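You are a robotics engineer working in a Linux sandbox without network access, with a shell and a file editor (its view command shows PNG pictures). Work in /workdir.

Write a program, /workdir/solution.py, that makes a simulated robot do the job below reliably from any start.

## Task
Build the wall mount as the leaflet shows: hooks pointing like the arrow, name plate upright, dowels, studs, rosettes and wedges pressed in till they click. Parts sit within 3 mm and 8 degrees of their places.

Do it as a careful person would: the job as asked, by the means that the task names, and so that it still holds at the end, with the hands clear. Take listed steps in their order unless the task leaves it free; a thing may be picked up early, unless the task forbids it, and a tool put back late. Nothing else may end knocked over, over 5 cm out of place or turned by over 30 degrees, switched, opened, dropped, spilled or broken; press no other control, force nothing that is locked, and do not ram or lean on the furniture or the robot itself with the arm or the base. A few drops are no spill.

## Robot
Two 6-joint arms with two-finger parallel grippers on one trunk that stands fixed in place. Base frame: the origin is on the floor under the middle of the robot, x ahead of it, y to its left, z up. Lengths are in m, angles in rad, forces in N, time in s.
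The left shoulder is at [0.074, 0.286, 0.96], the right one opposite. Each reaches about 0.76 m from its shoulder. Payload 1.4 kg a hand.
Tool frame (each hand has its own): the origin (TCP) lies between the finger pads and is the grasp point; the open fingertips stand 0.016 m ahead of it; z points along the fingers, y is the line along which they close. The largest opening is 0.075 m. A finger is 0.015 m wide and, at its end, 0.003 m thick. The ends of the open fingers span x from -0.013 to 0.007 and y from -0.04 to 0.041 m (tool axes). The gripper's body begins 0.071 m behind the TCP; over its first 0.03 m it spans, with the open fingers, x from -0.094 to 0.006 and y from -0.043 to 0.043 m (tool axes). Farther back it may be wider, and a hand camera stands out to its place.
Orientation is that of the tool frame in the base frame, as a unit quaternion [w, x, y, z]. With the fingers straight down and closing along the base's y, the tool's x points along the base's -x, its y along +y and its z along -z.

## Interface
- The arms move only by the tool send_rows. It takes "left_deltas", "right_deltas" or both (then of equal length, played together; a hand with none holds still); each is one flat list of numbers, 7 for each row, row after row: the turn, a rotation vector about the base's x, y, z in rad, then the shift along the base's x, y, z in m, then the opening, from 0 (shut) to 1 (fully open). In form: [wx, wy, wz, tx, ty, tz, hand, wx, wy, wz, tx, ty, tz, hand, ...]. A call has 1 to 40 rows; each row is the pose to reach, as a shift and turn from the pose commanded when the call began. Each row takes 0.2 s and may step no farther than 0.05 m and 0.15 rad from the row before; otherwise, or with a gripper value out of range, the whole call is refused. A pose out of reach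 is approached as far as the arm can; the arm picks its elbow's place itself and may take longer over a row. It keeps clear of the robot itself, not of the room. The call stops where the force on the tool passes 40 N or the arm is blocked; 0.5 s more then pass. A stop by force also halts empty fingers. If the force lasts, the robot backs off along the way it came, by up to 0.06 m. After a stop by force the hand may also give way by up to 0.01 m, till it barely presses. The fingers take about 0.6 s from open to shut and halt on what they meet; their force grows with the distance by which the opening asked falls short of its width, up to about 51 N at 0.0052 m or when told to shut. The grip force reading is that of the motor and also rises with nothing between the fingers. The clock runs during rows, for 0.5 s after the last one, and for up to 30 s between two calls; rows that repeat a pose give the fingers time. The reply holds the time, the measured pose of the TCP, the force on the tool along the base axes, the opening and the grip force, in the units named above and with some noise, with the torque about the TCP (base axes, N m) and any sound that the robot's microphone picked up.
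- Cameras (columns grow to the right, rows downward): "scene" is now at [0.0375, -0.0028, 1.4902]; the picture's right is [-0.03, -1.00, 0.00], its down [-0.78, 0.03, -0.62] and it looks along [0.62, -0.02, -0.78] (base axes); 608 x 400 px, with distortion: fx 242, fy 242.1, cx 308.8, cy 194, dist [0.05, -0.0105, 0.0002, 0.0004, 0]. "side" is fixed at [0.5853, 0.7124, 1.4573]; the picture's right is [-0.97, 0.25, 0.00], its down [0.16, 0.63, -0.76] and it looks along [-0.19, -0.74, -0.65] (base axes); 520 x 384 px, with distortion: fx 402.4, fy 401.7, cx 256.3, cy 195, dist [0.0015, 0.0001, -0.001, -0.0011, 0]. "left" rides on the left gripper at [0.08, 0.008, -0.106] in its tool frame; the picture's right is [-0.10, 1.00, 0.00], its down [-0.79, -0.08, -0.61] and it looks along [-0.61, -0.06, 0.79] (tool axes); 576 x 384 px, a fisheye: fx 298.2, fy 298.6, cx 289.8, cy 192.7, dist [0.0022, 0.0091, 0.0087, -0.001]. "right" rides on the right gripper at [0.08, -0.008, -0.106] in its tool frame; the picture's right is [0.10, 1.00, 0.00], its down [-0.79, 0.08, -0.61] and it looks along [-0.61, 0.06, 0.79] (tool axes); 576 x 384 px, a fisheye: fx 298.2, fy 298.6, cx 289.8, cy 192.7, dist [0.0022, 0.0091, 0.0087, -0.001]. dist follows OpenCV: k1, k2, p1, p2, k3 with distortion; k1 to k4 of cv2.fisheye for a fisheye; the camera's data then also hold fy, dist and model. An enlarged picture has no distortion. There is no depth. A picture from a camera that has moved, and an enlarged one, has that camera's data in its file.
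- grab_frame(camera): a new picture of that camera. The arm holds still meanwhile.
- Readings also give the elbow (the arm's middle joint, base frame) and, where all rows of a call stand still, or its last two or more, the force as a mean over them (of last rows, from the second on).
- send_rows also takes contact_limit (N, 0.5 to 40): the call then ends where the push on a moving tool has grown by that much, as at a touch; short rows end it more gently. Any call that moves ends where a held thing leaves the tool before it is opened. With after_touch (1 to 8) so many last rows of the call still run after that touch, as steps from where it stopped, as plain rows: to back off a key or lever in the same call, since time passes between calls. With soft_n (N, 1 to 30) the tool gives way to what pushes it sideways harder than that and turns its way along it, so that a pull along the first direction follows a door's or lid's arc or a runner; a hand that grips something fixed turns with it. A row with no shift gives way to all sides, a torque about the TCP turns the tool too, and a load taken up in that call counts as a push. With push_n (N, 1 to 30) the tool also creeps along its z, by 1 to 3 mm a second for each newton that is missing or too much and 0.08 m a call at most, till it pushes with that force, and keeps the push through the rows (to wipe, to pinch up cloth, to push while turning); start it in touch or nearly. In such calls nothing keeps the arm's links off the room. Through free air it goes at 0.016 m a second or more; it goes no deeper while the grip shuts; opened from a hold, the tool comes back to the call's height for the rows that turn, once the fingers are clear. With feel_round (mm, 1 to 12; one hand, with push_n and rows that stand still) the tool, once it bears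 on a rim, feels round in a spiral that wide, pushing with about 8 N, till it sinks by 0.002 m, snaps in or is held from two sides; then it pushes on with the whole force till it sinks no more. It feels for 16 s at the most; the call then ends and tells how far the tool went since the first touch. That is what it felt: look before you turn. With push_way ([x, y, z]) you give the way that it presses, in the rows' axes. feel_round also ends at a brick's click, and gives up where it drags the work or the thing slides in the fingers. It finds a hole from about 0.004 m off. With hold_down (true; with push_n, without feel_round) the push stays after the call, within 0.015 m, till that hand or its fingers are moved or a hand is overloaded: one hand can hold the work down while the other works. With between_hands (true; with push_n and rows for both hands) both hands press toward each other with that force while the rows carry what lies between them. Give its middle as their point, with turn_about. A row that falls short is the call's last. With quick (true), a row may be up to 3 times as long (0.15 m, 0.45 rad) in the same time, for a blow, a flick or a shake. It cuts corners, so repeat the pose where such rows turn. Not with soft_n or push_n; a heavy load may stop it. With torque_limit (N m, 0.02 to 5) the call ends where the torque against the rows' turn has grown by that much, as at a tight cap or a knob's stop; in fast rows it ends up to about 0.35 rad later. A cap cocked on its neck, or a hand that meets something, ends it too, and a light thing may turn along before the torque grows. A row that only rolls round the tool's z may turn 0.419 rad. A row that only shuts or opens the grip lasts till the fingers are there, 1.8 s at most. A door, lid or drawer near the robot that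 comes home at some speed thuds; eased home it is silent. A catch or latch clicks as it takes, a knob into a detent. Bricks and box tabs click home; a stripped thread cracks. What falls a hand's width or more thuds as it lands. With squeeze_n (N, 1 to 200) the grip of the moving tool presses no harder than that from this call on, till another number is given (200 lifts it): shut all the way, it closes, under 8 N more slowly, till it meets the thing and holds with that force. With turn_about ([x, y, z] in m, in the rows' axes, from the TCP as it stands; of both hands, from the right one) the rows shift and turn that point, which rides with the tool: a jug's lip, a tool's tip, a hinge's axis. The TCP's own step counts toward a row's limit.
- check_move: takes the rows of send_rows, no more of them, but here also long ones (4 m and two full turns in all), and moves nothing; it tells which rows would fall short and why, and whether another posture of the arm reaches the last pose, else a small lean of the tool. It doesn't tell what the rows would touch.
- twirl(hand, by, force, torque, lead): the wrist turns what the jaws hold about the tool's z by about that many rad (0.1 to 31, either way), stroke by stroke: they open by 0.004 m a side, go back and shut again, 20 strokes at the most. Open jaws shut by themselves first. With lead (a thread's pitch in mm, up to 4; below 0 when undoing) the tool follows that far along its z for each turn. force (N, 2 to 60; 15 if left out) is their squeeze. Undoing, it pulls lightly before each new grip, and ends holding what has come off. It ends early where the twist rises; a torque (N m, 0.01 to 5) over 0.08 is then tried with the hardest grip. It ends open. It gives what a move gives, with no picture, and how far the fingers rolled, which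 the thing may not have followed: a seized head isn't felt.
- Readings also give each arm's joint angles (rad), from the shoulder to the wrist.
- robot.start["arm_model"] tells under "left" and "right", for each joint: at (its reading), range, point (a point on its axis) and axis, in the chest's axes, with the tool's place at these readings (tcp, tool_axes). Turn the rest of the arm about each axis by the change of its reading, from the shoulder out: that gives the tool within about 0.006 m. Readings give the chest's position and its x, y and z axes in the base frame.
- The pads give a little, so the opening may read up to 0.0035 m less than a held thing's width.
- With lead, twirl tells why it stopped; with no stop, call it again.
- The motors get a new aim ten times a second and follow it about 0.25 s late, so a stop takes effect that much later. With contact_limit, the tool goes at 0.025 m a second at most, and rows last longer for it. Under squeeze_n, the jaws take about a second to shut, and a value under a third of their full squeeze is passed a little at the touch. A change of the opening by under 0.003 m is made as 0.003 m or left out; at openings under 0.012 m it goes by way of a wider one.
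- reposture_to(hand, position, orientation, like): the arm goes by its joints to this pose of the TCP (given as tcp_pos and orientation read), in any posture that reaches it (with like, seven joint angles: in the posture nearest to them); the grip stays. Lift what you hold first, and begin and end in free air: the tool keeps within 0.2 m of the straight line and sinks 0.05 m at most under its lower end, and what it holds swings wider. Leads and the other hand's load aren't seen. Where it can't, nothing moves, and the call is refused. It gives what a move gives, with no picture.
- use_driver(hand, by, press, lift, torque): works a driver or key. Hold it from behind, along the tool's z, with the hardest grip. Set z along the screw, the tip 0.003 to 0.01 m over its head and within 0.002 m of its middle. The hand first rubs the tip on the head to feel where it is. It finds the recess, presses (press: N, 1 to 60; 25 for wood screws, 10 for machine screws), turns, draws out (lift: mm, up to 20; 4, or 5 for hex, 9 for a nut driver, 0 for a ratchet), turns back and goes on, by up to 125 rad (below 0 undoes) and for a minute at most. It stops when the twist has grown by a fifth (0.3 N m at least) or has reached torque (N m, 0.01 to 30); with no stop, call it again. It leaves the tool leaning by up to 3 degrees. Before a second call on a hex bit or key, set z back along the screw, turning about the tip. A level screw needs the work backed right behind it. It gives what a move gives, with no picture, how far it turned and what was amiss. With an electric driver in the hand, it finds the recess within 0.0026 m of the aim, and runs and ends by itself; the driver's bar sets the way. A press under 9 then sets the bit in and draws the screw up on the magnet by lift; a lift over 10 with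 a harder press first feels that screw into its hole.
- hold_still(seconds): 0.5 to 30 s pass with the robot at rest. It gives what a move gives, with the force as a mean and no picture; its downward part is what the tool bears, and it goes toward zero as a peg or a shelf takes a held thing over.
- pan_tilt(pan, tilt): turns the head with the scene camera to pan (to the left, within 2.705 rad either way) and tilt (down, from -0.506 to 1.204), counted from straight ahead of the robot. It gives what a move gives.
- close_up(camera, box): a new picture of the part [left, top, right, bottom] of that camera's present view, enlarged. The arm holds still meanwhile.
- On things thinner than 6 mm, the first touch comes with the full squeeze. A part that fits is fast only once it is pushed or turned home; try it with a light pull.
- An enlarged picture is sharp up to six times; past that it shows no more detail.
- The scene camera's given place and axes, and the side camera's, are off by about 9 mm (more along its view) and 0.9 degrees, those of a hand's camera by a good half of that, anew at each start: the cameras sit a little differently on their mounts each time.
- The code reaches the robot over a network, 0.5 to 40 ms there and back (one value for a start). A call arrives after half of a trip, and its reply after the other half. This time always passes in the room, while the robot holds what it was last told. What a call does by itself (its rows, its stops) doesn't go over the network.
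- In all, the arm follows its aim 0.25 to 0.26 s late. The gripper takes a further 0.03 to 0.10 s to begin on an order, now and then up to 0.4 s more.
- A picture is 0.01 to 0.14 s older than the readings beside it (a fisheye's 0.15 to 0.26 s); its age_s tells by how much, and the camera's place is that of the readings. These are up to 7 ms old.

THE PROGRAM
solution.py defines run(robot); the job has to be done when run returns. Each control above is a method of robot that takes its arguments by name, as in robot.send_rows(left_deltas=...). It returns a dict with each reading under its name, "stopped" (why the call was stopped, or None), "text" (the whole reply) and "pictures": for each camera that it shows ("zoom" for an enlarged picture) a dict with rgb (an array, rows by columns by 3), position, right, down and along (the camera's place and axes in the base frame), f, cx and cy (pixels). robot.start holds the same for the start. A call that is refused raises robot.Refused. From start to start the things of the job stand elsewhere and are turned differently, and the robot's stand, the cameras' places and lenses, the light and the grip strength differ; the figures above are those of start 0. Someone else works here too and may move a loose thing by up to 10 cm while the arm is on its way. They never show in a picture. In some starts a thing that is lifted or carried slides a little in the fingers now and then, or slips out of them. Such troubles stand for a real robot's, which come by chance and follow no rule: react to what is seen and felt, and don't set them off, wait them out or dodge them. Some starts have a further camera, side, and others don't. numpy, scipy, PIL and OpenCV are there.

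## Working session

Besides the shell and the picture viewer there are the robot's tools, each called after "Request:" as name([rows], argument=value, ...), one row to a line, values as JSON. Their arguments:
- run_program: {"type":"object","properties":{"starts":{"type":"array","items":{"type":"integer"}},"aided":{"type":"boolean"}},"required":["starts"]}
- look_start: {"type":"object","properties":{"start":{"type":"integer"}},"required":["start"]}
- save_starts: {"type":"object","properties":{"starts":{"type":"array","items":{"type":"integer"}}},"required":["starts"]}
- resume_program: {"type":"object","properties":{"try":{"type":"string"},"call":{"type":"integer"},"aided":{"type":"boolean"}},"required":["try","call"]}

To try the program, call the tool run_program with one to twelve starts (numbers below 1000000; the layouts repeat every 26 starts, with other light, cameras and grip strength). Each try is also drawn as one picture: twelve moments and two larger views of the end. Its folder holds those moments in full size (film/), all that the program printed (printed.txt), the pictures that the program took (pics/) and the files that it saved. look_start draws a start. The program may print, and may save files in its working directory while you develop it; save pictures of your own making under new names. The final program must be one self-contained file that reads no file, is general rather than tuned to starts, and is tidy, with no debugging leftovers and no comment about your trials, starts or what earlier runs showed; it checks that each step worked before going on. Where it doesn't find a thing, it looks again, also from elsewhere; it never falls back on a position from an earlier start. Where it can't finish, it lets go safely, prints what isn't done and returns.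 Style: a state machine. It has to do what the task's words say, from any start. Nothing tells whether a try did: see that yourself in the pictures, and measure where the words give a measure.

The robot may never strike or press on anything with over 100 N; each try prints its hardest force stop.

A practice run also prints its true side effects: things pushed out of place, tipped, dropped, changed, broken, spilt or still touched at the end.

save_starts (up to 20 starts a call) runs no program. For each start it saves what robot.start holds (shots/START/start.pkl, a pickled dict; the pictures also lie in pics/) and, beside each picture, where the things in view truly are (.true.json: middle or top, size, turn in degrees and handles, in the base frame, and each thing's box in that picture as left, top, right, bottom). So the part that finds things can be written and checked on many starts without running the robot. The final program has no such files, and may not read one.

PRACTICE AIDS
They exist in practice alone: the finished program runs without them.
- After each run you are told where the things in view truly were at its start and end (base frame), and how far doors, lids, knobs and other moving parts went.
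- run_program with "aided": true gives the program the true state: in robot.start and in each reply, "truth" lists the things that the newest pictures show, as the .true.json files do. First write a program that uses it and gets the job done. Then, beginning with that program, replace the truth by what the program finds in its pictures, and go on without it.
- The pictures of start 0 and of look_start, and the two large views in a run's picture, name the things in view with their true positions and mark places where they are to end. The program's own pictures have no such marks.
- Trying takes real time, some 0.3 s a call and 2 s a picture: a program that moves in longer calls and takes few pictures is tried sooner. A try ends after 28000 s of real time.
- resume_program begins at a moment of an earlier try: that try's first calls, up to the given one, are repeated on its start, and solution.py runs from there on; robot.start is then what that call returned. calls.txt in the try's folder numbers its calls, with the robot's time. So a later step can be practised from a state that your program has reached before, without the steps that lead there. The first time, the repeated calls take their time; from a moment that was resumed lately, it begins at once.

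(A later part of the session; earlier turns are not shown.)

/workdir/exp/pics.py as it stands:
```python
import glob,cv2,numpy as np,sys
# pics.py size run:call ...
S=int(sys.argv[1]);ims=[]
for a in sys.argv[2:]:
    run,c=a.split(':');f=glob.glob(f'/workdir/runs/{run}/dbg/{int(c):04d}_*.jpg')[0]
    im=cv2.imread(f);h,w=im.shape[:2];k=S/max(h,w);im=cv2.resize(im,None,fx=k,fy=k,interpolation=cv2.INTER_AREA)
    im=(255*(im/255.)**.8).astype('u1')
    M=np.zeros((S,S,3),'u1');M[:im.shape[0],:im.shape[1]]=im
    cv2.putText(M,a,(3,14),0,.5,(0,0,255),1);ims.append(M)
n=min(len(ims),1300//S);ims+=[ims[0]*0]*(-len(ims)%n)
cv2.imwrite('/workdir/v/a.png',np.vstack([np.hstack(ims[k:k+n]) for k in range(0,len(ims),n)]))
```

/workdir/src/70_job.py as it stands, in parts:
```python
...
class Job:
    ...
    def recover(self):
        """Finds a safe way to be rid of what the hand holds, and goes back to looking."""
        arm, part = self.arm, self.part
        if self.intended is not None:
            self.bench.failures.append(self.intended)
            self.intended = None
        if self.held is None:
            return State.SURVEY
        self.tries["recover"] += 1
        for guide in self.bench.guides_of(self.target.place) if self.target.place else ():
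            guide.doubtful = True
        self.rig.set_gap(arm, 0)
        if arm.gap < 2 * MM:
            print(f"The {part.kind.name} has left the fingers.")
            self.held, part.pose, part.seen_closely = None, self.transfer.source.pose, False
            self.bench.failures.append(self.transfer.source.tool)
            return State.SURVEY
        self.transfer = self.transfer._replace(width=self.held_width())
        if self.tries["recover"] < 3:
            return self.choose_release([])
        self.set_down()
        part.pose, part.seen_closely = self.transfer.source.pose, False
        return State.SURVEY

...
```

```bash
cd /workdir && for s in 80 81 84 86 89; do echo "=== $s"; grep -n "SAY\|CRASH\|^shove\|GIVE UP\|^found\|^label" runs/023_start$s/log.txt | awk -F: '$1>125' | grep -v "did not get through.*left the tool" | sed 's/SAY The //; s/ has left the fingers./ DROP/' | cut -c1-120; done
```

```text
=== 80
341:dowel DROP
353:found dowel 1.044 [-80.7 -90.1  36. ] [-0. -0.  1.] -0.025
367:SAY No hand can take the dowel as it lies.
368:shove right +5/-15 [-69.347 -99.749  61.229] [-45.255  45.255   0.   ] 0 from [-80.938 -89.905  35.942]
403:found dowel 1.073 [-145.1  -62.3    6. ] [-0.95  0.33  0.  ] 160.905
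460:dowel DROP
472:found dowel 1.098 [-141.2  -48.9    6. ] [-0.81  0.58 -0.  ] -35.636
486:SAY No hand can take the dowel as it lies.
487:shove right +0/-30 [-140.491  -66.751   20.13 ] [ 0. 64.  0.] 0 from [-141.357  -49.157    6.027]
519:found dowel 1.129 [-124.5   -2.6    6. ] [-0.81  0.58  0.  ] 144.331
663:dowel DROP
675:found dowel 0.997 [-156.1   11.     6. ] [0.87 0.49 0.  ] 29.878
689:SAY No hand can take the dowel as it lies.
690:shove left +0/15 [-171.425   17.717   19.874] [ 36.031 -14.925   0.   ] 0 from [-156.158   10.734    5.813]
722:found dowel 1.058 [-134.8   -9.9    6. ] [ 0.87  0.49 -0.  ] -150.541
965:label 1.0 0.0
996:plate DROP
1007:label 1.0
1008:label 1.0
1009:label 1.0
1010:label 1.0
1011:label 1.0
1012:label 1.0
1013:label 1.0
1015:label 1.0
1016:label 1.0
1017:label 1.0
1018:label 1.0
1019:label 1.0
1020:label 1.0
1021:label 1.0
1023:found plate 0.358 [-100.9   29.3   22. ] [ 0.35 -0.08 -0.93] 72.819
1033:label 1.0 0.0
1038:SAY No hand can take the plate as it lies.
1039:shove left +25/-15 [-89.752  54.779  48.616] [ -7.271 -17.554   0.   ] 0 from [-100.954   28.81    20.256]
1068:label 1.0
1069:label 1.0
1070:label 1.0
1071:label 1.0
1073:label 1.0
1074:label 1.0
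1075:label 1.0
1076:label 1.0
1078:found plate 0.138 [-102.9   28.9   21.4] [ 0.32 -0.07 -0.94] 71.385
1088:label 1.0 0.0
1101:label 1.0 0.0
1137:plate DROP
1148:label 1.0
1149:label 1.0
1150:label 1.0
1151:label 1.0
1152:label 1.0
1153:label 1.0
1154:label 1.0
1155:label 1.0
1157:found plate 1.048 [-58.4  25.6  32. ] [ 0.01  0.19 -0.98] 167.689
1167:label 1.0 0.0
1172:SAY No hand can take the plate as it lies.
1173:shove left +7/15 [-28.547  38.747  51.904] [-36.031 -14.925   0.   ] 0 from [-58.526  25.998  32.087]
1202:label 1.0
1203:label 1.0
1204:label 1.0
1205:label 1.0
1206:label 1.0
1207:label 1.0
1208:label 1.0
1209:label 1.0
1210:label 1.0
1212:found plate 0.977 [-85.7  17.8  31.3] [-0.    0.18 -0.98] -179.212
1222:label 1.0 0.0
1233:label 1.0 0.0
1293:found plate 0.93 [-152.5   -1.3   43. ] [0.87 0.49 0.  ] 119.655
1457:label 0.203 3.142
1459:plate is off its place.
1478:label 0.147 0.0
1536:label 0.16 0.0
1556:label 0.049 0.0
1558:plate is not where it was taken to be.
1570:label 0.037
1571:label 0.036
1572:label 1.0
1573:label 0.04
1574:label 0.04
1576:found plate 0.605 [-103.3  230.7    4.5] [-0. -0.  1.] 0.59
1586:label 0.111 0.0
1612:plate DROP
1623:label 0.174
1625:found plate 1.528 [ 0.2 -2.4 23.5] [-0.01 -0.01  1.  ] 0.367
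1635:label 0.023 0.0
1640:SAY No hand can take the plate as it lies.
1641:shove left +25/-15 [22.616 -2.396 39.028] [-64.   0.   0.] 0 from [ 0.123 -2.522 23.839]
1673:label 0.109 0.0
1684:label 0.171 0.0
1739:label 0.14 0.0
1791:stud DROP
1803:found stud 1.141 [ 1.1 31.4 24. ] [0.02 0.01 1.  ] -0.002
1813:label 0.185 0.0
1863:SAY No hand can take the stud as it lies.
1864:shove left +0/-15 [-56.576 338.777  38.003] [-24.492 -59.128   0.   ] 0 from [-62.902 326.096  15.001]
1904:found stud 1.1 [-87.7 269.9   6.2] [0.39 0.9  0.18] 66.711
2530:hook DROP
2542:found hook 1.271 [-143.9   -9.    20.1] [-0.92 -0.39  0.  ] 92.199
2616:SAY No hand can take the hook as it lies.
2617:shove left +0/-0 [-142.377  -28.252   49.23 ] [ 0. 19.  0.] 0 from [-143.377   -8.91    20.652]
2647:found hook 1.012 [-143.9   -9.1   20.1] [-0.92 -0.39  0.  ] 92.102
3298:wedge is not where it was taken to be.
3300:found wedge 0.995 [-105.  -189.4   18. ] [-0.  0.  1.] -0.076
3388:SAY Done.
=== 81
546:batten DROP
558:found batten 1.064 [ -9.3 -71.8  46.7] [-0.  0.  1.] -0.341
655:label 0.177 0.0
686:plate DROP
697:label 0.194
699:found plate 1.265 [ -61.1 -144.    23.5] [-0.  0.  1.] -6.892
709:label 0.128 0.0
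714:SAY No hand can take the plate as it lies.
715:shove right +0/75 [ -37.653 -143.178   37.6  ] [-39.   0.   0.] 0 from [ -61.51  -144.144   23.713]
749:label 0.188
751:found plate 0.98 [-107.4 -138.2   14.3] [-0.67  0.01  0.74] -1.418
761:label 0.181 0.0
765:SAY No hand can take the plate as it lies.
766:shove right +5/90 [-107.18  -86.07   36.51] [ -0. -39.   0.] 0 from [-107.18  -138.607   13.562]
800:label 0.181
802:found plate 1.363 [-111.  -148.1    4.5] [-0. -0.  1.] 0.592
812:label 0.156 0.0
816:SAY No hand can take the plate as it lies.
817:shove right +20/-15 [ -90.158 -197.03    19.963] [-14.925  36.031   0.   ] 0 from [-111.281 -147.946    4.363]
856:label 0.183
858:found plate 1.362 [-121.8 -136.2    4.5] [-0. -0.  1.] -3.46
868:label 0.156 0.0
870:plate is not where it was taken to be.
884:found plate 0.908 [ -98.5 -158.9   43. ] [-1.   -0.01  0.  ] 90.338
897:plate is not where it was taken to be.
910:label 0.068
911:label 0.114
912:label 0.046
913:label 0.057
914:label 0.074
925:label 0.18
927:found plate 0.914 [-121.8 -136.2    4.6] [-0. -0.  1.] -3.495
937:label 0.151 0.0
948:label 0.205 0.0
996:label 0.136 0.0
1043:stud DROP
1055:found stud 1.096 [-31.  -98.9  34. ] [ 0. -0.  1.] 0.081
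1065:label 0.149 0.0
1082:SAY No hand can take the stud as it lies.
1083:shove right +5/-0 [-14.62  -98.815  57.342] [-64.   0.   0.] 0 from [-31.08  -98.815  34.052]
1118:found stud 1.065 [ -44.6 -103.1   25.2] [-0.95 -0.26  0.17] -164.919
1131:SAY No hand can take the stud as it lies.
1132:shove right +7/-90 [ -22.688 -106.02    42.571] [-64.   0.   0.] 0 from [ -45.19  -103.55    24.816]
1162:found stud 1.247 [ -82.7 -102.    26. ] [-1.    0.04  0.  ] 167.053
1175:SAY No hand can take the stud as it lies.
1176:shove right +7/0 [ -58.141 -102.93    41.254] [-39.   0.   0.] 0 from [ -82.673 -102.296   25.979]
1211:found stud 1.031 [-130.5 -101.5    6.2] [ 0.98 -0.04  0.18] -2.604
1258:stud DROP
1270:found stud 1.082 [ 21.2 100.7  33.1] [-0.19 -0.45  0.87] -102.695
1280:label 0.144 0.0
1297:SAY No hand can take the stud as it lies.
1298:shove left +15/45 [ 33.335 103.216  55.915] [-64.   0.   0.] 0 from [ 21.276 100.914  32.983]
1340:found stud 1.152 [  5.7 132.2  25.2] [-0.93  0.35  0.08] 166.462
2011:rosette is not where it was taken to be.
2020:found rosette 0.817 [-94.6 207.6  13.1] [ 0. -0.  1.] 0.006
2148:rosette DROP
2160:found rosette 1.719 [  0.5 134.9  21.1] [ 0. -0.  1.] -0.002
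2863:SAY grasp: the fingers stay 4 mm short of their place on the hook
3079:wedge DROP
3091:found wedge 1.391 [ -10.  -166.3   22.5] [0.98 0.22 0.  ] -0.635
3130:SAY No hand can take the wedge as it lies.
3131:shove right +0/15 [  15.496 -176.309   37.902] [-59.128  24.492   0.   ] 0 from [ -10.327 -166.272   22.965]
3166:found wedge 1.288 [ -27.6 -130.2   22.5] [ 0.46 -0.89  0.  ] -60.411
3216:wedge DROP
3228:found wedge 1.469 [-105.  -207.6    3.5] [ 0.02 -1.    0.  ] -131.137
3242:SAY No hand can take the wedge as it lies.
3287:wedge DROP
3299:found wedge 0.505 [-71.  -82.9  53.5] [ 0. -0. -1.] -87.844
3333:wedge is not where it was taken to be.
3337:found wedge 0.572 [-58.7 -76.8  52. ] [-0.  0.  1.] 0.571
3461:SAY align: the batten does not show in its place
3761:wedge DROP
3773:found wedge 0.671 [  70.3 -378.8   21.6] [-0.72  0.55  0.41] 155.635
3809:wedge is not where it was taken to be.
3811:found wedge 0.591 [  69.3 -377.8   21.1] [ 0.8  -0.45 -0.4 ] 162.672
3869:wedge is not where it was taken to be.
3871:found wedge 0.727 [  72.9 -380.6   19.7] [-0.83  0.37  0.42] 174.338
3873:GIVE UP wedge
3876:SAY Not done: 1 x wedge
=== 84
318:dowel DROP
330:found dowel 1.075 [ -44.9 -282.     6. ] [0.73 0.68 0.  ] 43.178
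345:SAY No hand can take the dowel as it lies.
346:shove right +11/-74 [ 149.435 -198.323    9.307] [ 0. 39.  0.] 0 from [ 150.118 -182.185   -4.988]
381:found dowel 0.79 [ 145.6 -151.6   -5. ] [ 0.97  0.23 -0.  ] -166.528
768:batten DROP
780:found batten 1.197 [ -1.1 -74.6  26.8] [0.01 0.   1.  ] 0.087
795:SAY No hand can take the batten as it lies.
796:shove left +5/-0 [ 82.005 244.919  23.056] [-64.   0.   0.] 0 from [-20.284 244.919   7.389]
905:label 0.124 0.0
965:label 0.158 0.0
1085:stud DROP
1097:found stud 0.927 [  2.5 -41.5  33.6] [ 0.13 -0.9   0.43] -78.742
1107:label 0.185 0.0
1124:SAY No hand can take the stud as it lies.
1271:rosette DROP
1283:found rosette 1.081 [ -80.  -197.8   13.9] [ 0.04 -1.   -0.  ] 92.123
1330:rosette DROP
1342:found rosette 1.411 [-64.7 205.   13.1] [ 0. -0.  1.] 0.027
1356:SAY No hand can take the rosette as it lies.
1357:shove right +0/15 [ -63.708 -213.049   37.543] [-45.255  45.255   0.   ] 0 from [ -80.491 -197.491   15.599]
1389:found rosette 1.217 [-105.1 -162.4   13.9] [-0.47 -0.88  0.  ] -118.143
1439:rosette DROP
1451:found rosette 1.71 [   0.4 -135.1   21.1] [-0. -0.  1.] -0.002
1498:SAY No hand can take the rosette as it lies.
1499:shove left +0/-0 [-41.591 214.768  34.93 ] [-59.128 -24.492   0.   ] 0 from [-61.933 206.756  13.863]
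1524:found rosette 1.393 [-74.  198.8  13.1] [ 0. -0.  1.] 0.052
1567:rosette DROP
1579:found rosette 1.267 [-151.1  220.1   12.1] [0.08 0.76 0.64] 84.33
1624:rosette DROP
1636:found rosette 1.299 [  0.8 130.7  31.5] [-0.52 -0.41  0.75] -137.405
1647:rosette is not where it was taken to be.
1657:found rosette 1.082 [  2.  129.7  31. ] [0.12 0.81 0.58] 84.158
1661:SAY No hand can take the rosette as it lies.
1662:shove left +0/-0 [ 24.643 129.661  54.459] [-64.   0.   0.] 0 from [  1.994 129.661  31.028]
1687:found rosette 1.271 [ -7.5 130.   32.1] [-0.  0.  1.] 0.024
1698:rosette is not where it was taken to be.
1708:found rosette 1.112 [ -5.2 130.4  30.6] [0.57 0.65 0.5 ] 50.484
1719:rosette is not where it was taken to be.
1729:found rosette 1.2 [ -4.6 131.4  32.1] [-0. -0.  1.] -0.127
1756:SAY grasp: the fingers did not shut on the rosette as planned
1777:rosette is not where it was taken to be.
1787:found rosette 0.887 [ -1.8 133.7  32.1] [-0.  0.  1.] 0.147
1789:GIVE UP rosette
1800:rosette is not where it was taken to be.
1810:found rosette 1.255 [ -3.8 130.7  30.4] [-0.14  0.79  0.59] 104.131
1851:rosette is not where it was taken to be.
1861:found rosette 1.091 [ -4.2 131.1  32.1] [0.39 0.51 0.77] 53.752
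1906:rosette DROP
1918:found rosette 1.211 [-122.6   25.6   13.1] [ 0. -0.  1.] -0.027
1929:rosette is not where it was taken to be.
1939:found rosette 1.149 [-120.1   25.9   12.1] [-0.76  0.03  0.64] 177.705
1974:hook DROP
1986:found hook 1.33 [ 28.5 251.    9.6] [ 0.86  0.51 -0.  ] -59.131
2011:SAY No hand can take the hook as it lies.
2012:shove left +0/15 [-85.34  415.45   78.014] [ 24.492 -59.128   0.   ] 0 from [-75.342 388.723  35.005]
2042:found hook 1.472 [-57.1 363.   13. ] [ 0.56 -0.79  0.26] -53.811
2159:SAY approach: the hook has moved
2532:hook is off its place.
2677:wedge DROP
2689:found wedge 1.371 [ -27.3 -220.4    3.5] [-1.  0.  0.] 162.663
2930:wedge DROP
2942:found wedge 1.382 [  69.9 -133.9   37. ] [-0. -0.  1.] -1.222
2978:wedge is not where it was taken to be.
2981:found wedge 0.761 [  69.9 -134.    37. ] [ 0. -0.  1.] 0.423
3024:wedge DROP
3036:found wedge 1.301 [ -30.3 -134.1   22.5] [0.28 0.96 0.  ] -2.008
3131:SAY No hand can take the wedge as it lies.
3132:shove right +11/31 [  -8.407 -113.795   38.356] [-27.577 -27.577   0.   ] 0 from [ -30.345 -133.829   22.816]
3162:found wedge 1.424 [ -49.1 -138.1   22.5] [ 0.14  0.99 -0.  ] -33.212
3288:wedge DROP
3300:found wedge 0.87 [  58.1 -190.     8.6] [-0.15 -0.98 -0.11] 132.544
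3314:SAY No hand can take the wedge as it lies.
3315:shove right +10/-60 [  77.303 -164.966   24.557] [-45.255 -45.255   0.   ] 0 from [  58.483 -179.951   10.318]
3345:found wedge 1.352 [  25.2 -220.     3.5] [-0.58  0.82  0.  ] 106.31
3375:wedge is not where it was taken to be.
3378:found wedge 1.365 [  15.8 -285.3    3.5] [-0.99  0.1   0.  ] 151.02
3380:GIVE UP wedge
3383:SAY Not done: 1 x rosette, 2 x wedge
=== 86
855:label 0.144 0.0
915:label 0.137 0.0
935:label 0.167 0.0
966:plate DROP
977:label 0.19
979:found plate 1.548 [-1.3 -1.7 23.5] [-0.01 -0.01  1.  ] 0.002
989:label 0.186 0.0
994:SAY No hand can take the plate as it lies.
995:shove left -14/92 [19.878 -2.193 38.493] [-64.   0.   0.] 0 from [-1.75  -1.356 24.22 ]
1029:label 0.167
1031:found plate 1.432 [-58.1  -5.5  23.6] [-0. -0.  1.] 4.043
1041:label 0.175 0.0
1052:label 0.11 0.0
1119:label 0.19 0.0
1848:hook DROP
1860:found hook 0.82 [-40.  -38.3  54. ] [-0.  0.  1.] -173.821
1884:hook is not where it was taken to be.
1900:found hook 0.814 [-41.  -38.5  47.8] [-0.93 -0.12 -0.34] -173.911
1911:hook is not where it was taken to be.
1917:found hook 0.545 [-25.  -36.5  54. ] [0. 0. 1.] 8.009
2641:wedge is not where it was taken to be.
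2653:found wedge 0.818 [ 27.3 -92.7  51. ] [0. 0. 1.] 90.292
2664:wedge is not where it was taken to be.
2676:found wedge 0.821 [ 51.9 -92.8  51. ] [0. 0. 1.] 90.002
2689:SAY No hand can take the wedge as it lies.
2719:wedge is not where it was taken to be.
2732:found wedge 0.402 [ 51.9 -92.8  51. ] [0. 0. 1.] 89.992
2745:SAY No hand can take the wedge as it lies.
2766:wedge is not where it was taken to be.
2778:found wedge 0.475 [-32.  -92.6  51. ] [ 0. -0.  1.] 89.638
2791:SAY No hand can take the wedge as it lies.
2803:found wedge 0.475 [-31.7 -92.5  51. ] [ 0. -0.  1.] 89.723
2816:SAY No hand can take the wedge as it lies.
2828:found wedge 0.479 [-33.6 -92.5  51. ] [ 0. -0.  1.] 89.699
2839:wedge is not where it was taken to be.
2852:found wedge 0.445 [ 51.9 -92.8  51. ] [0. 0. 1.] 89.975
2936:SAY Done.
=== 89
163:dowel DROP
175:found dowel 0.75 [  54.5 -160.3   25. ] [0.74 0.67 0.  ] -17.748
189:SAY No hand can take the dowel as it lies.
190:shove right +11/-89 [  67.218 -168.528   39.223] [-59.128  24.492   0.   ] 0 from [  54.354 -160.162   24.911]
220:found dowel 0.652 [  12.9 -126.6   25.3] [ 0.78  0.63 -0.02] -141.164
629:batten DROP
680:batten DROP
724:batten DROP
780:batten DROP
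794:SAY No hand can take the batten as it lies.
795:shove right +7/-75 [  44.145 -274.262   23.136] [-59.128  24.492   0.   ] 0 from [ -20.254 -245.049    7.427]
825:found batten 1.402 [ -30.7 -229.2    7.2] [-0.  0.  1.] 6.278
948:batten DROP
960:found batten 1.399 [ 0.3 75.7 26.9] [ 0.01 -0.    1.  ] -0.499
981:label 1.0 0.0
1066:plate is not where it was taken to be.
1078:label 1.0
1090:found plate 1.011 [-46.3  -1.2  62. ] [-0.1  -0.99  0.  ] 174.111
1111:plate is not where it was taken to be.
1123:label 1.0
1135:found plate 0.982 [-46.4  -1.2  62. ] [ 0.1   0.99 -0.  ] 174.239
1263:plate DROP
1274:label 0.18
1276:found plate 1.38 [-13.   11.   23.6] [-0.  0.  1.] 179.738
1286:label 0.175 0.0
1291:SAY No hand can take the plate as it lies.
1292:shove right +20/30 [10.981 11.102 38.963] [-64.   0.   0.] 0 from [-12.808  10.64   23.239]
1334:label 0.181 0.0
1345:label 0.157 0.0
1376:plate DROP
1387:label 0.175
1389:found plate 1.289 [-83.7   5.7  23.5] [-0.  0.  1.] 91.02
1399:label 0.158 0.0
1404:SAY No hand can take the plate as it lies.
1405:shove left +20/-0 [-58.202  30.212  38.963] [-13.435 -13.435   0.   ] 0 from [-83.991   5.346  23.678]
1436:label 0.172
1438:found plate 1.274 [-85.7   1.2  23.5] [0. 0. 1.] 87.896
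1448:label 0.224 0.0
1459:label 0.173 0.0
1531:label 0.144 0.0
2729:wedge DROP
2741:found wedge 1.328 [  90.5 -273.2   18. ] [0. 0. 1.] 0.12
2792:SAY No hand can take the wedge as it lies.
2793:shove right +15/-105 [  99.729 -278.336   44.04 ] [-59.128  24.492   0.   ] 0 from [  90.459 -273.104   18.073]
2828:found wedge 1.325 [  70.9 -273.     3.5] [-1.    0.01  0.  ] 137.067
3019:SAY Done.
```

```bash
cd /workdir && sed -n 2590,2880p runs/023_start86/log.txt | grep -v "lag\|close_up\|grab_frame\|^confirm.*None\|^tray at\|^look" | cut -c1-150 | head -120
```

```text
  #1029 t1498 left 14 {'contact_limit': 36} at [ 25.4 -78.2  73.3] F [0.8, -1.0, 1.2] gap 0.0/46
  #1030 t1505 left 14 {'contact_limit': 36} at [ 26.1 -78.2  73.1] F [2.7, -0.1, 1.8] gap 0.0/47
  #1031 t1507 left 6  at [ 21.7 -77.5 109.9] F [-0.9, 0.1, 0.0] gap 0.0/46
== CHECK wedge 2536 s, cpu 222, 490 MB
refit wedge [0.0 -0.4 -5.9 | -0.3 -0.1 -0.4] 0.877 at [ 28.5 -75.4  20.8]
off by [0.0 -0.4 1.8 | -0.3 -0.1 -0.4]
placed wedge [0.0 0.0 1.8 | 0.0 0.0 0.0] home False
== PLAN wedge 2538 s, cpu 222, 490 MB
== PRESS wedge 2538 s, cpu 222, 490 MB
press left +33/-82 [ 20.627 -77.331  71.36 ]
  #1034 t1508 left 2  at [ 20.3 -76.1 120.1] F [-1.9, 1.1, -0.6] gap 0.0/46
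  #1035 t1510 left 8  at [ 19.8 -77.3 102.6] F [-0.8, -0.1, 1.3] gap 0.0/46
  #1037 t1514 left 12 {'contact_limit': 15} at [ 20.8 -77.1  76.7] F [-4.6, 2.2, 0.7] gap 0.0/46
miss [-1.2 -1.1 1.2 | -0.1 0.3 -0.3]
  #1039 t1517 left 11 {'contact_limit': 15} at [ 21.2 -77.   77.6] F [-0.3, 1.1, -0.1] gap 0.0/46
miss [-0.7 -0.9 1.5 | 0.0 -0.1 0.2]
  #1041 t1520 left 11 {'contact_limit': 15} at [ 21.5 -76.   75.8] F [-2.5, 1.6, 0.7] gap 0.0/46
miss [-0.4 0.1 -0.3 | 0.0 -0.1 0.3]
  #1043 t1525 left 16 {'contact_limit': 31} at [ 25.1 -76.7  72.6] F [2.1, -1.7, 3.1] gap 0.0/46
  #1044 t1530 left 14 {'contact_limit': 36} at [ 24.9 -76.7  71.8] F [2.3, -1.5, 0.8] gap 0.0/46
  #1045 t1537 left 14 {'contact_limit': 36} at [ 27.4 -76.   71.4] F [1.7, -1.3, 0.6] gap 0.0/46
  #1046 t1539 left 6  at [ 23.  -75.4 103.2] F [0.0, 0.1, 0.1] gap 0.0/46
== CHECK wedge 2616 s, cpu 223, 490 MB
refit wedge [0.8 0.5 4.3 | 0.3 0.6 0.1] 0.227 at [ 29.3 -74.5  25.1]
SAY The wedge is not where it was taken to be.
    wedge [-0.24, -0.24, -0.08, -0.02]
== SURVEY wedge 2620 s, cpu 225, 490 MB
  #1049 t1547 left 29  at [-387.3  330.4  288.6] F [0.1, 0.1, 0.3] gap 0.0/46
    wedge [0.82, 0.79, 0.79, 0.76, 0.21, 0.19, 0.15]
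found wedge 0.818 [ 27.3 -92.7  51. ] [0. 0. 1.] 90.292
== PLAN None 2631 s, cpu 229, 496 MB
== EXAMINE wedge 2631 s, cpu 229, 496 MB
examine left +40/-45 [  1.386 -66.751 118.098]
  #1055 t1557 left 28  at [  1.4 -66.4 118.3] F [-0.3, 0.2, -0.2] gap 74.3/0
== CHECK wedge 2638 s, cpu 229, 496 MB
refit wedge [0.2 19.2 -11.0 | -3.2 0.1 -90.0] 0.325 at [ 27.6 -73.6  22. ]
SAY The wedge is not where it was taken to be.
    wedge [-0.14, -0.15, -0.16, -0.17, -0.17, -0.18, -0.19, -0.19, -0.37, -0.31]
== SURVEY wedge 2644 s, cpu 232, 496 MB
  #1058 t1567 left 27  at [-385.1  330.3  287.3] F [0.4, -0.1, 0.2] gap 74.3/0
    wedge [0.82, 0.82, 0.58, 0.56, 0.26, 0.19, 0.11]
found wedge 0.821 [ 51.9 -92.8  51. ] [0. 0. 1.] 90.002
== PLAN None 2656 s, cpu 236, 501 MB
== EXAMINE wedge 2656 s, cpu 236, 501 MB
examine left +40/-0 [ -7.299 -92.765 144.908]
  #1064 t1577 left 29  at [ -7.6 -94.7 145.3] F [0.5, 0.0, -0.4] gap 74.3/0
== CHECK wedge 2661 s, cpu 236, 501 MB
refit wedge [-0.8 11.2 -0.0 | -0.1 -0.0 0.1] 0.747 at [ 51.2 -81.6  33. ]
== PLAN wedge 2663 s, cpu 236, 501 MB
== SHOVE wedge 2663 s, cpu 236, 501 MB
SAY No hand can take the wedge as it lies.
== SURVEY wedge 2668 s, cpu 242, 501 MB
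  #1067 t1589 left 28  at [-385.5  330.2  287.6] F [0.6, -0.5, 0.4] gap 74.3/0
== PLAN None 2680 s, cpu 244, 501 MB
== EXAMINE wedge 2680 s, cpu 244, 501 MB
examine left +40/-30 [ 19.348 -63.22  118.071]
  #1073 t1597 left 28  at [ 17.4 -62.6 119.7] F [-2.2, 0.8, 0.2] gap 74.3/0
== CHECK wedge 2685 s, cpu 244, 501 MB
== EXAMINE wedge 2686 s, cpu 244, 501 MB
examine right +40/30 [ 19.348 -99.938 118.071]
  #1075 t1604 left 27  at [-385.   329.5  286.4] F [0.0, -0.2, 0.8] gap 74.3/0
  #1076 t1611 right 30  at [  19.3 -100.4  121.1] F [0.8, -0.3, 0.3] gap 75.1/0
== CHECK wedge 2694 s, cpu 245, 501 MB
refit wedge [-22.5 5.3 -11.0 | -0.0 0.3 -90.4] 0.266 at [ 28.6 -76.3  22. ]
SAY The wedge is not where it was taken to be.
    wedge [-0.39, -0.52]
== SURVEY wedge 2698 s, cpu 246, 501 MB
  #1079 t1618 right 28  at [-386.4 -524.2  288.3] F [-0.3, -0.9, -0.2] gap 75.1/0
    wedge [0.4, 0.4, 0.26, 0.22, 0.15, 0.17, 0.19]
    wedge [0.4, 0.4, 0.26, 0.22, 0.15, 0.17, 0.19]
found wedge 0.402 [ 51.9 -92.8  51. ] [0. 0. 1.] 89.992
== PLAN None 2711 s, cpu 252, 501 MB
== EXAMINE wedge 2711 s, cpu 252, 501 MB
examine left +40/-0 [ -7.308 -92.76  144.908]
  #1085 t1631 left 29  at [ -7.8 -94.3 145.2] F [-0.7, 1.2, 0.2] gap 74.3/0
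== CHECK wedge 2719 s, cpu 252, 501 MB
refit wedge [-0.0 11.2 0.0 | 0.1 0.0 0.1] 0.844 at [ 51.9 -81.5  33. ]
== PLAN wedge 2722 s, cpu 253, 501 MB
== SHOVE wedge 2722 s, cpu 253, 501 MB
SAY No hand can take the wedge as it lies.
== SURVEY wedge 2728 s, cpu 259, 501 MB
  #1088 t1644 left 28  at [-386.5  331.2  286.3] F [0.7, -0.1, 1.3] gap 74.3/0
== PLAN None 2740 s, cpu 261, 501 MB
== EXAMINE wedge 2740 s, cpu 261, 501 MB
examine right +40/30 [ 20.105 -99.901 118.097]
  #1094 t1652 right 30  at [ 18.4 -99.  119. ] F [-1.3, -0.8, 0.6] gap 75.1/0
== CHECK wedge 2746 s, cpu 261, 501 MB
refit wedge [-23.2 5.0 -11.1 | -0.3 0.0 -91.4] 0.247 at [ 28.7 -76.5  21.9]
SAY The wedge is not where it was taken to be.
    wedge [-0.4, -0.53]
== SURVEY wedge 2749 s, cpu 262, 501 MB
  #1097 t1660 right 28  at [-383.4 -523.6  286.3] F [1.1, -0.7, 0.3] gap 75.1/0
    wedge [0.48, 0.43, 0.27, 0.26, 0.19, 0.13, 0.2]
found wedge 0.475 [-32.  -92.6  51. ] [ 0. -0.  1.] 89.638
== PLAN None 2761 s, cpu 266, 501 MB
== EXAMINE wedge 2761 s, cpu 266, 501 MB
examine left -20/90 [-32.038 -52.808 116.349]
  #1103 t1670 left 25  at [-30.8 -52.6 117.3] F [-1.8, 0.6, 0.0] gap 74.3/0
== CHECK wedge 2766 s, cpu 266, 501 MB
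refit wedge [-1.0 9.1 -0.0 | -0.0 -0.1 0.1] 0.441 at [-33.  -83.5  33. ]
== PLAN wedge 2769 s, cpu 267, 501 MB
== SHOVE wedge 2769 s, cpu 267, 501 MB
SAY No hand can take the wedge as it lies.
== SURVEY wedge 2777 s, cpu 275, 501 MB
  #1106 t1684 left 24  at [-385.3  329.3  286. ] F [0.3, -1.0, 0.0] gap 74.3/0
confirm wedge [-33.065 -83.468  51.   ] -0.176 False
    wedge [0.48, 0.41, 0.25, 0.18, 0.13, 0.18, 0.22]
found wedge 0.475 [-31.7 -92.5  51. ] [ 0. -0.  1.] 89.723
== PLAN None 2792 s, cpu 279, 501 MB
== EXAMINE wedge 2792 s, cpu 279, 501 MB
examine left +30/-0 [-56.219 -92.548 123.453]
  #1112 t1694 left 28  at [-58.3 -92.  125.9] F [-2.1, 2.4, -0.1] gap 74.3/0
== CHECK wedge 2800 s, cpu 279, 501 MB
refit wedge [-0.1 10.8 -0.0 | 0.0 -0.0 -0.3] 0.794 at [-31.8 -81.7  33. ]
== PLAN wedge 2803 s, cpu 279, 501 MB
== SHOVE wedge 2803 s, cpu 280, 501 MB
SAY No hand can take the wedge as it lies.
== SURVEY wedge 2813 s, cpu 289, 501 MB
  #1115 t1710 left 27  at [-384.8  330.2  286.3] F [-0.7, 0.4, 0.2] gap 74.3/0
confirm wedge [-31.805 -81.753  50.999] -0.413 False
```

```bash
cd /workdir && sed -n 2500,2592p runs/023_start86/log.txt | grep -v "lag\|close_up\|grab_frame\|^confirm.*None\|^tray at\|^look" | cut -c1-170 | tail -n 32; echo ...; sed -n 2852,2940p runs/023_start86/log.txt | grep -v "lag\|close_up\|grab_frame\|^confirm.*None\|^tray at\|^look" | cut -c1-170 | head -40; python3 exp/pics.py 320 023_start86:1033 023_start86:1048 023_start86:1057 023_start86:1066 023_start86:1078 023_start86:1087 023_start86:1096 023_start86:1114
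```

```text
== GRASP wedge 2422 s, cpu 220, 490 MB
  #1005 t1454 left 9 {'contact_limit': 15} at [-161.5    4.1   42.3] F [-0.2, 0.7, 0.2] gap 32.0/0
miss [-1.7 0.9 0.7 | 0.3 0.2 0.2]
  #1007 t1457 left 10 {'contact_limit': 15} at [-160.3    2.7   41.2] F [-0.5, -0.3, 0.6] gap 32.0/0
miss [-0.4 -0.1 -0.4 | -0.1 0.3 -0.1]
  #1009 t1458 left 2  at [-159.6    1.5   41.4] F [0.0, -0.2, 1.1] gap 16.7/60
== CARRY wedge 2431 s, cpu 221, 490 MB
  #1011 t1463 left 21  at [  9.8 -76.7 117.8] F [1.5, -0.9, -0.2] gap 16.7/60
== ALIGN wedge 2436 s, cpu 221, 490 MB
held [0.1 -0.3 0.0 | 0.5 0.1 0.1] 0.919 0.987 still at [ 21.4 -77.5  76.5] axis [0.2 0.2]
miss [-6.4 -1.5 40.5 | -0.2 0.2 -0.7]
  #1014 t1468 left 14 {'contact_limit': 12} at [ 15.  -75.   78.3] F [-1.9, 1.3, -0.2] gap 16.7/60
held hidden 0.0 at [ 25.9 -76.3  37.4]
miss [-1.9 -0.3 1.4 | -0.1 0.3 -0.1]
  #1016 t1470 left 11 {'contact_limit': 12} at [ 17.2 -74.5  76.8] F [-2.2, 1.5, -0.5] gap 16.7/61
held hidden 0.0 at [ 28.6 -75.6  36.1]
miss [0.8 0.4 0.1 | 0.3 -0.2 0.0]
== ENTER wedge 2452 s, cpu 221, 490 MB
  #1018 t1473 left 9 {'contact_limit': 12} at [ 16.7 -74.7  67.5] F [-1.0, 0.5, 0.6] gap 16.7/60
held hidden 0.0 at [ 28.  -75.2  26.7]
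== RELEASE wedge 2459 s, cpu 221, 490 MB
  #1020 t1475 left 6  at [  6.2 -73.5  78.1] F [1.7, -2.0, -0.1] gap 26.6/0
== PRESS wedge 2461 s, cpu 221, 490 MB
press left +32/-81 [ 20.798 -76.075  71.944]
  #1021 t1476 left 4  at [  6.  -76.8 130.6] F [1.6, -0.1, -0.2] gap 26.6/0
  #1022 t1481 left 19  at [ 20.1 -75.6 107.5] F [1.2, -1.0, 0.2] gap 0.0/46
  #1024 t1484 left 12 {'contact_limit': 15} at [ 22.  -74.2  84.4] F [0.0, 0.9, 0.6] gap 0.0/46
miss [1.5 3.4 2.1 | -0.2 -0.1 -0.0]
  #1026 t1488 left 11 {'contact_limit': 15} at [ 20.2 -77.8  82.8] F [0.5, 0.6, -0.5] gap 0.0/46
miss [-0.4 -0.3 0.1 | -0.3 0.0 -0.1]
  #1028 t1493 left 19 {'contact_limit': 31} at [ 23.9 -77.9  73.5] F [1.3, -0.5, 1.1] gap 0.0/46
  #1029 t1498 left 14 {'contact_limit': 36} at [ 25.4 -78.2  73.3] F [0.8, -1.0, 1.2] gap 0.0/46
...
found wedge 0.445 [ 51.9 -92.8  51. ] [0. 0. 1.] 89.975
== PLAN None 2850 s, cpu 301, 502 MB
== EXAMINE wedge 2850 s, cpu 301, 502 MB
examine left +40/-0 [ -7.292 -92.764 144.908]
  #1130 t1740 left 29  at [ -9.2 -93.4 145.5] F [-1.1, 0.7, -0.3] gap 74.3/0
== CHECK wedge 2857 s, cpu 301, 502 MB
refit wedge [-23.4 16.9 -5.0 | 0.1 0.0 -88.4] 0.41 at [ 28.6 -75.9  28. ]
off by [0.1 -0.9 9.0 | 0.1 -0.0 1.6]
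placed wedge [0.0 0.0 9.0 | 0.0 0.0 0.0] home False
== PLAN wedge 2860 s, cpu 301, 502 MB
== PRESS wedge 2860 s, cpu 301, 502 MB
press left +32/-81 [ 19.798 -76.075  71.944]
  #1133 t1746 left 19  at [ 20.1 -75.2 108.9] F [0.2, -0.5, -0.4] gap 0.0/46
  #1135 t1750 left 12 {'contact_limit': 15} at [ 21.8 -73.8  83.6] F [-0.1, 0.2, -0.9] gap 0.0/46
miss [2.0 3.6 -0.1 | -0.2 0.0 0.1]
  #1137 t1753 left 11 {'contact_limit': 15} at [ 19.7 -78.   83.9] F [0.6, -0.4, 0.4] gap 0.0/46
miss [0.3 -0.2 -0.1 | -0.0 0.0 0.0]
  #1139 t1758 left 19 {'contact_limit': 31} at [ 19.9 -77.2  69.1] F [1.6, -1.7, -0.4] gap 0.0/46
  #1140 t1764 left 14 {'contact_limit': 36} at [ 19.1 -75.9  70.5] F [0.4, -0.2, -0.4] gap 0.0/46
  #1141 t1770 left 14 {'contact_limit': 36} at [ 18.5 -78.4  70.1] F [1.2, -1.5, -0.5] gap 0.0/46
  #1142 t1772 left 6  at [ 20.2 -77.7 111.1] F [-2.3, 1.9, 0.4] gap 0.0/46
== CHECK wedge 2921 s, cpu 302, 502 MB
refit wedge [-1.3 0.1 -9.7 | 0.4 4.3 -0.3] 0.867 at [ 27.2 -74.9  18.3]
off by [-1.6 0.7 0.0 | 0.4 4.3 -0.3]
placed wedge [0.0 0.0 0.0 | 0.0 0.0 0.0] home False
== PLAN wedge 2923 s, cpu 303, 502 MB
== PRESS wedge 2923 s, cpu 303, 502 MB
press left -31/95 [ 25.471 -71.316  71.322]
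  #1145 t1774 left 4  at [ 13.9 -74.6 149.4] F [-2.3, 1.2, -0.2] gap 0.0/46
  #1146 t1781 left 33  at [ 24.5 -70.2  99.7] F [2.5, -0.9, -0.4] gap 0.0/46
  #1148 t1785 left 12 {'contact_limit': 15} at [ 26.5 -72.7  75.2] F [-2.7, -0.3, 0.4] gap 0.0/46
miss [0.0 -1.7 0.3 | 0.2 -0.1 0.1]
  #1150 t1788 left 11 {'contact_limit': 15} at [ 26.  -71.7  74.5] F [0.6, 0.2, 1.1] gap 0.0/46
miss [-0.3 -0.6 -0.6 | 0.1 -0.2 -0.3]
  #1152 t1793 left 15 {'contact_limit': 31} at [ 25.  -74.2  74.4] F [0.9, -0.1, 1.8] gap 0.0/46
  #1153 t1798 left 14 {'contact_limit': 36} at [ 26.7 -74.3  74.4] F [-1.8, -0.2, 0.4] gap 0.0/46
  #1154 t1805 left 14 {'contact_limit': 36} at [ 24.8 -73.6  73.4] F [2.3, -0.4, 1.4] gap 0.0/46 heard: snap
  #1155 t1806 left 6  at [ 25.8 -71.7 100.2] F [-0.7, -0.5, -1.1] gap 0.0/46
placed wedge clicked
== SURVEY wedge 2984 s, cpu 304, 502 MB
```

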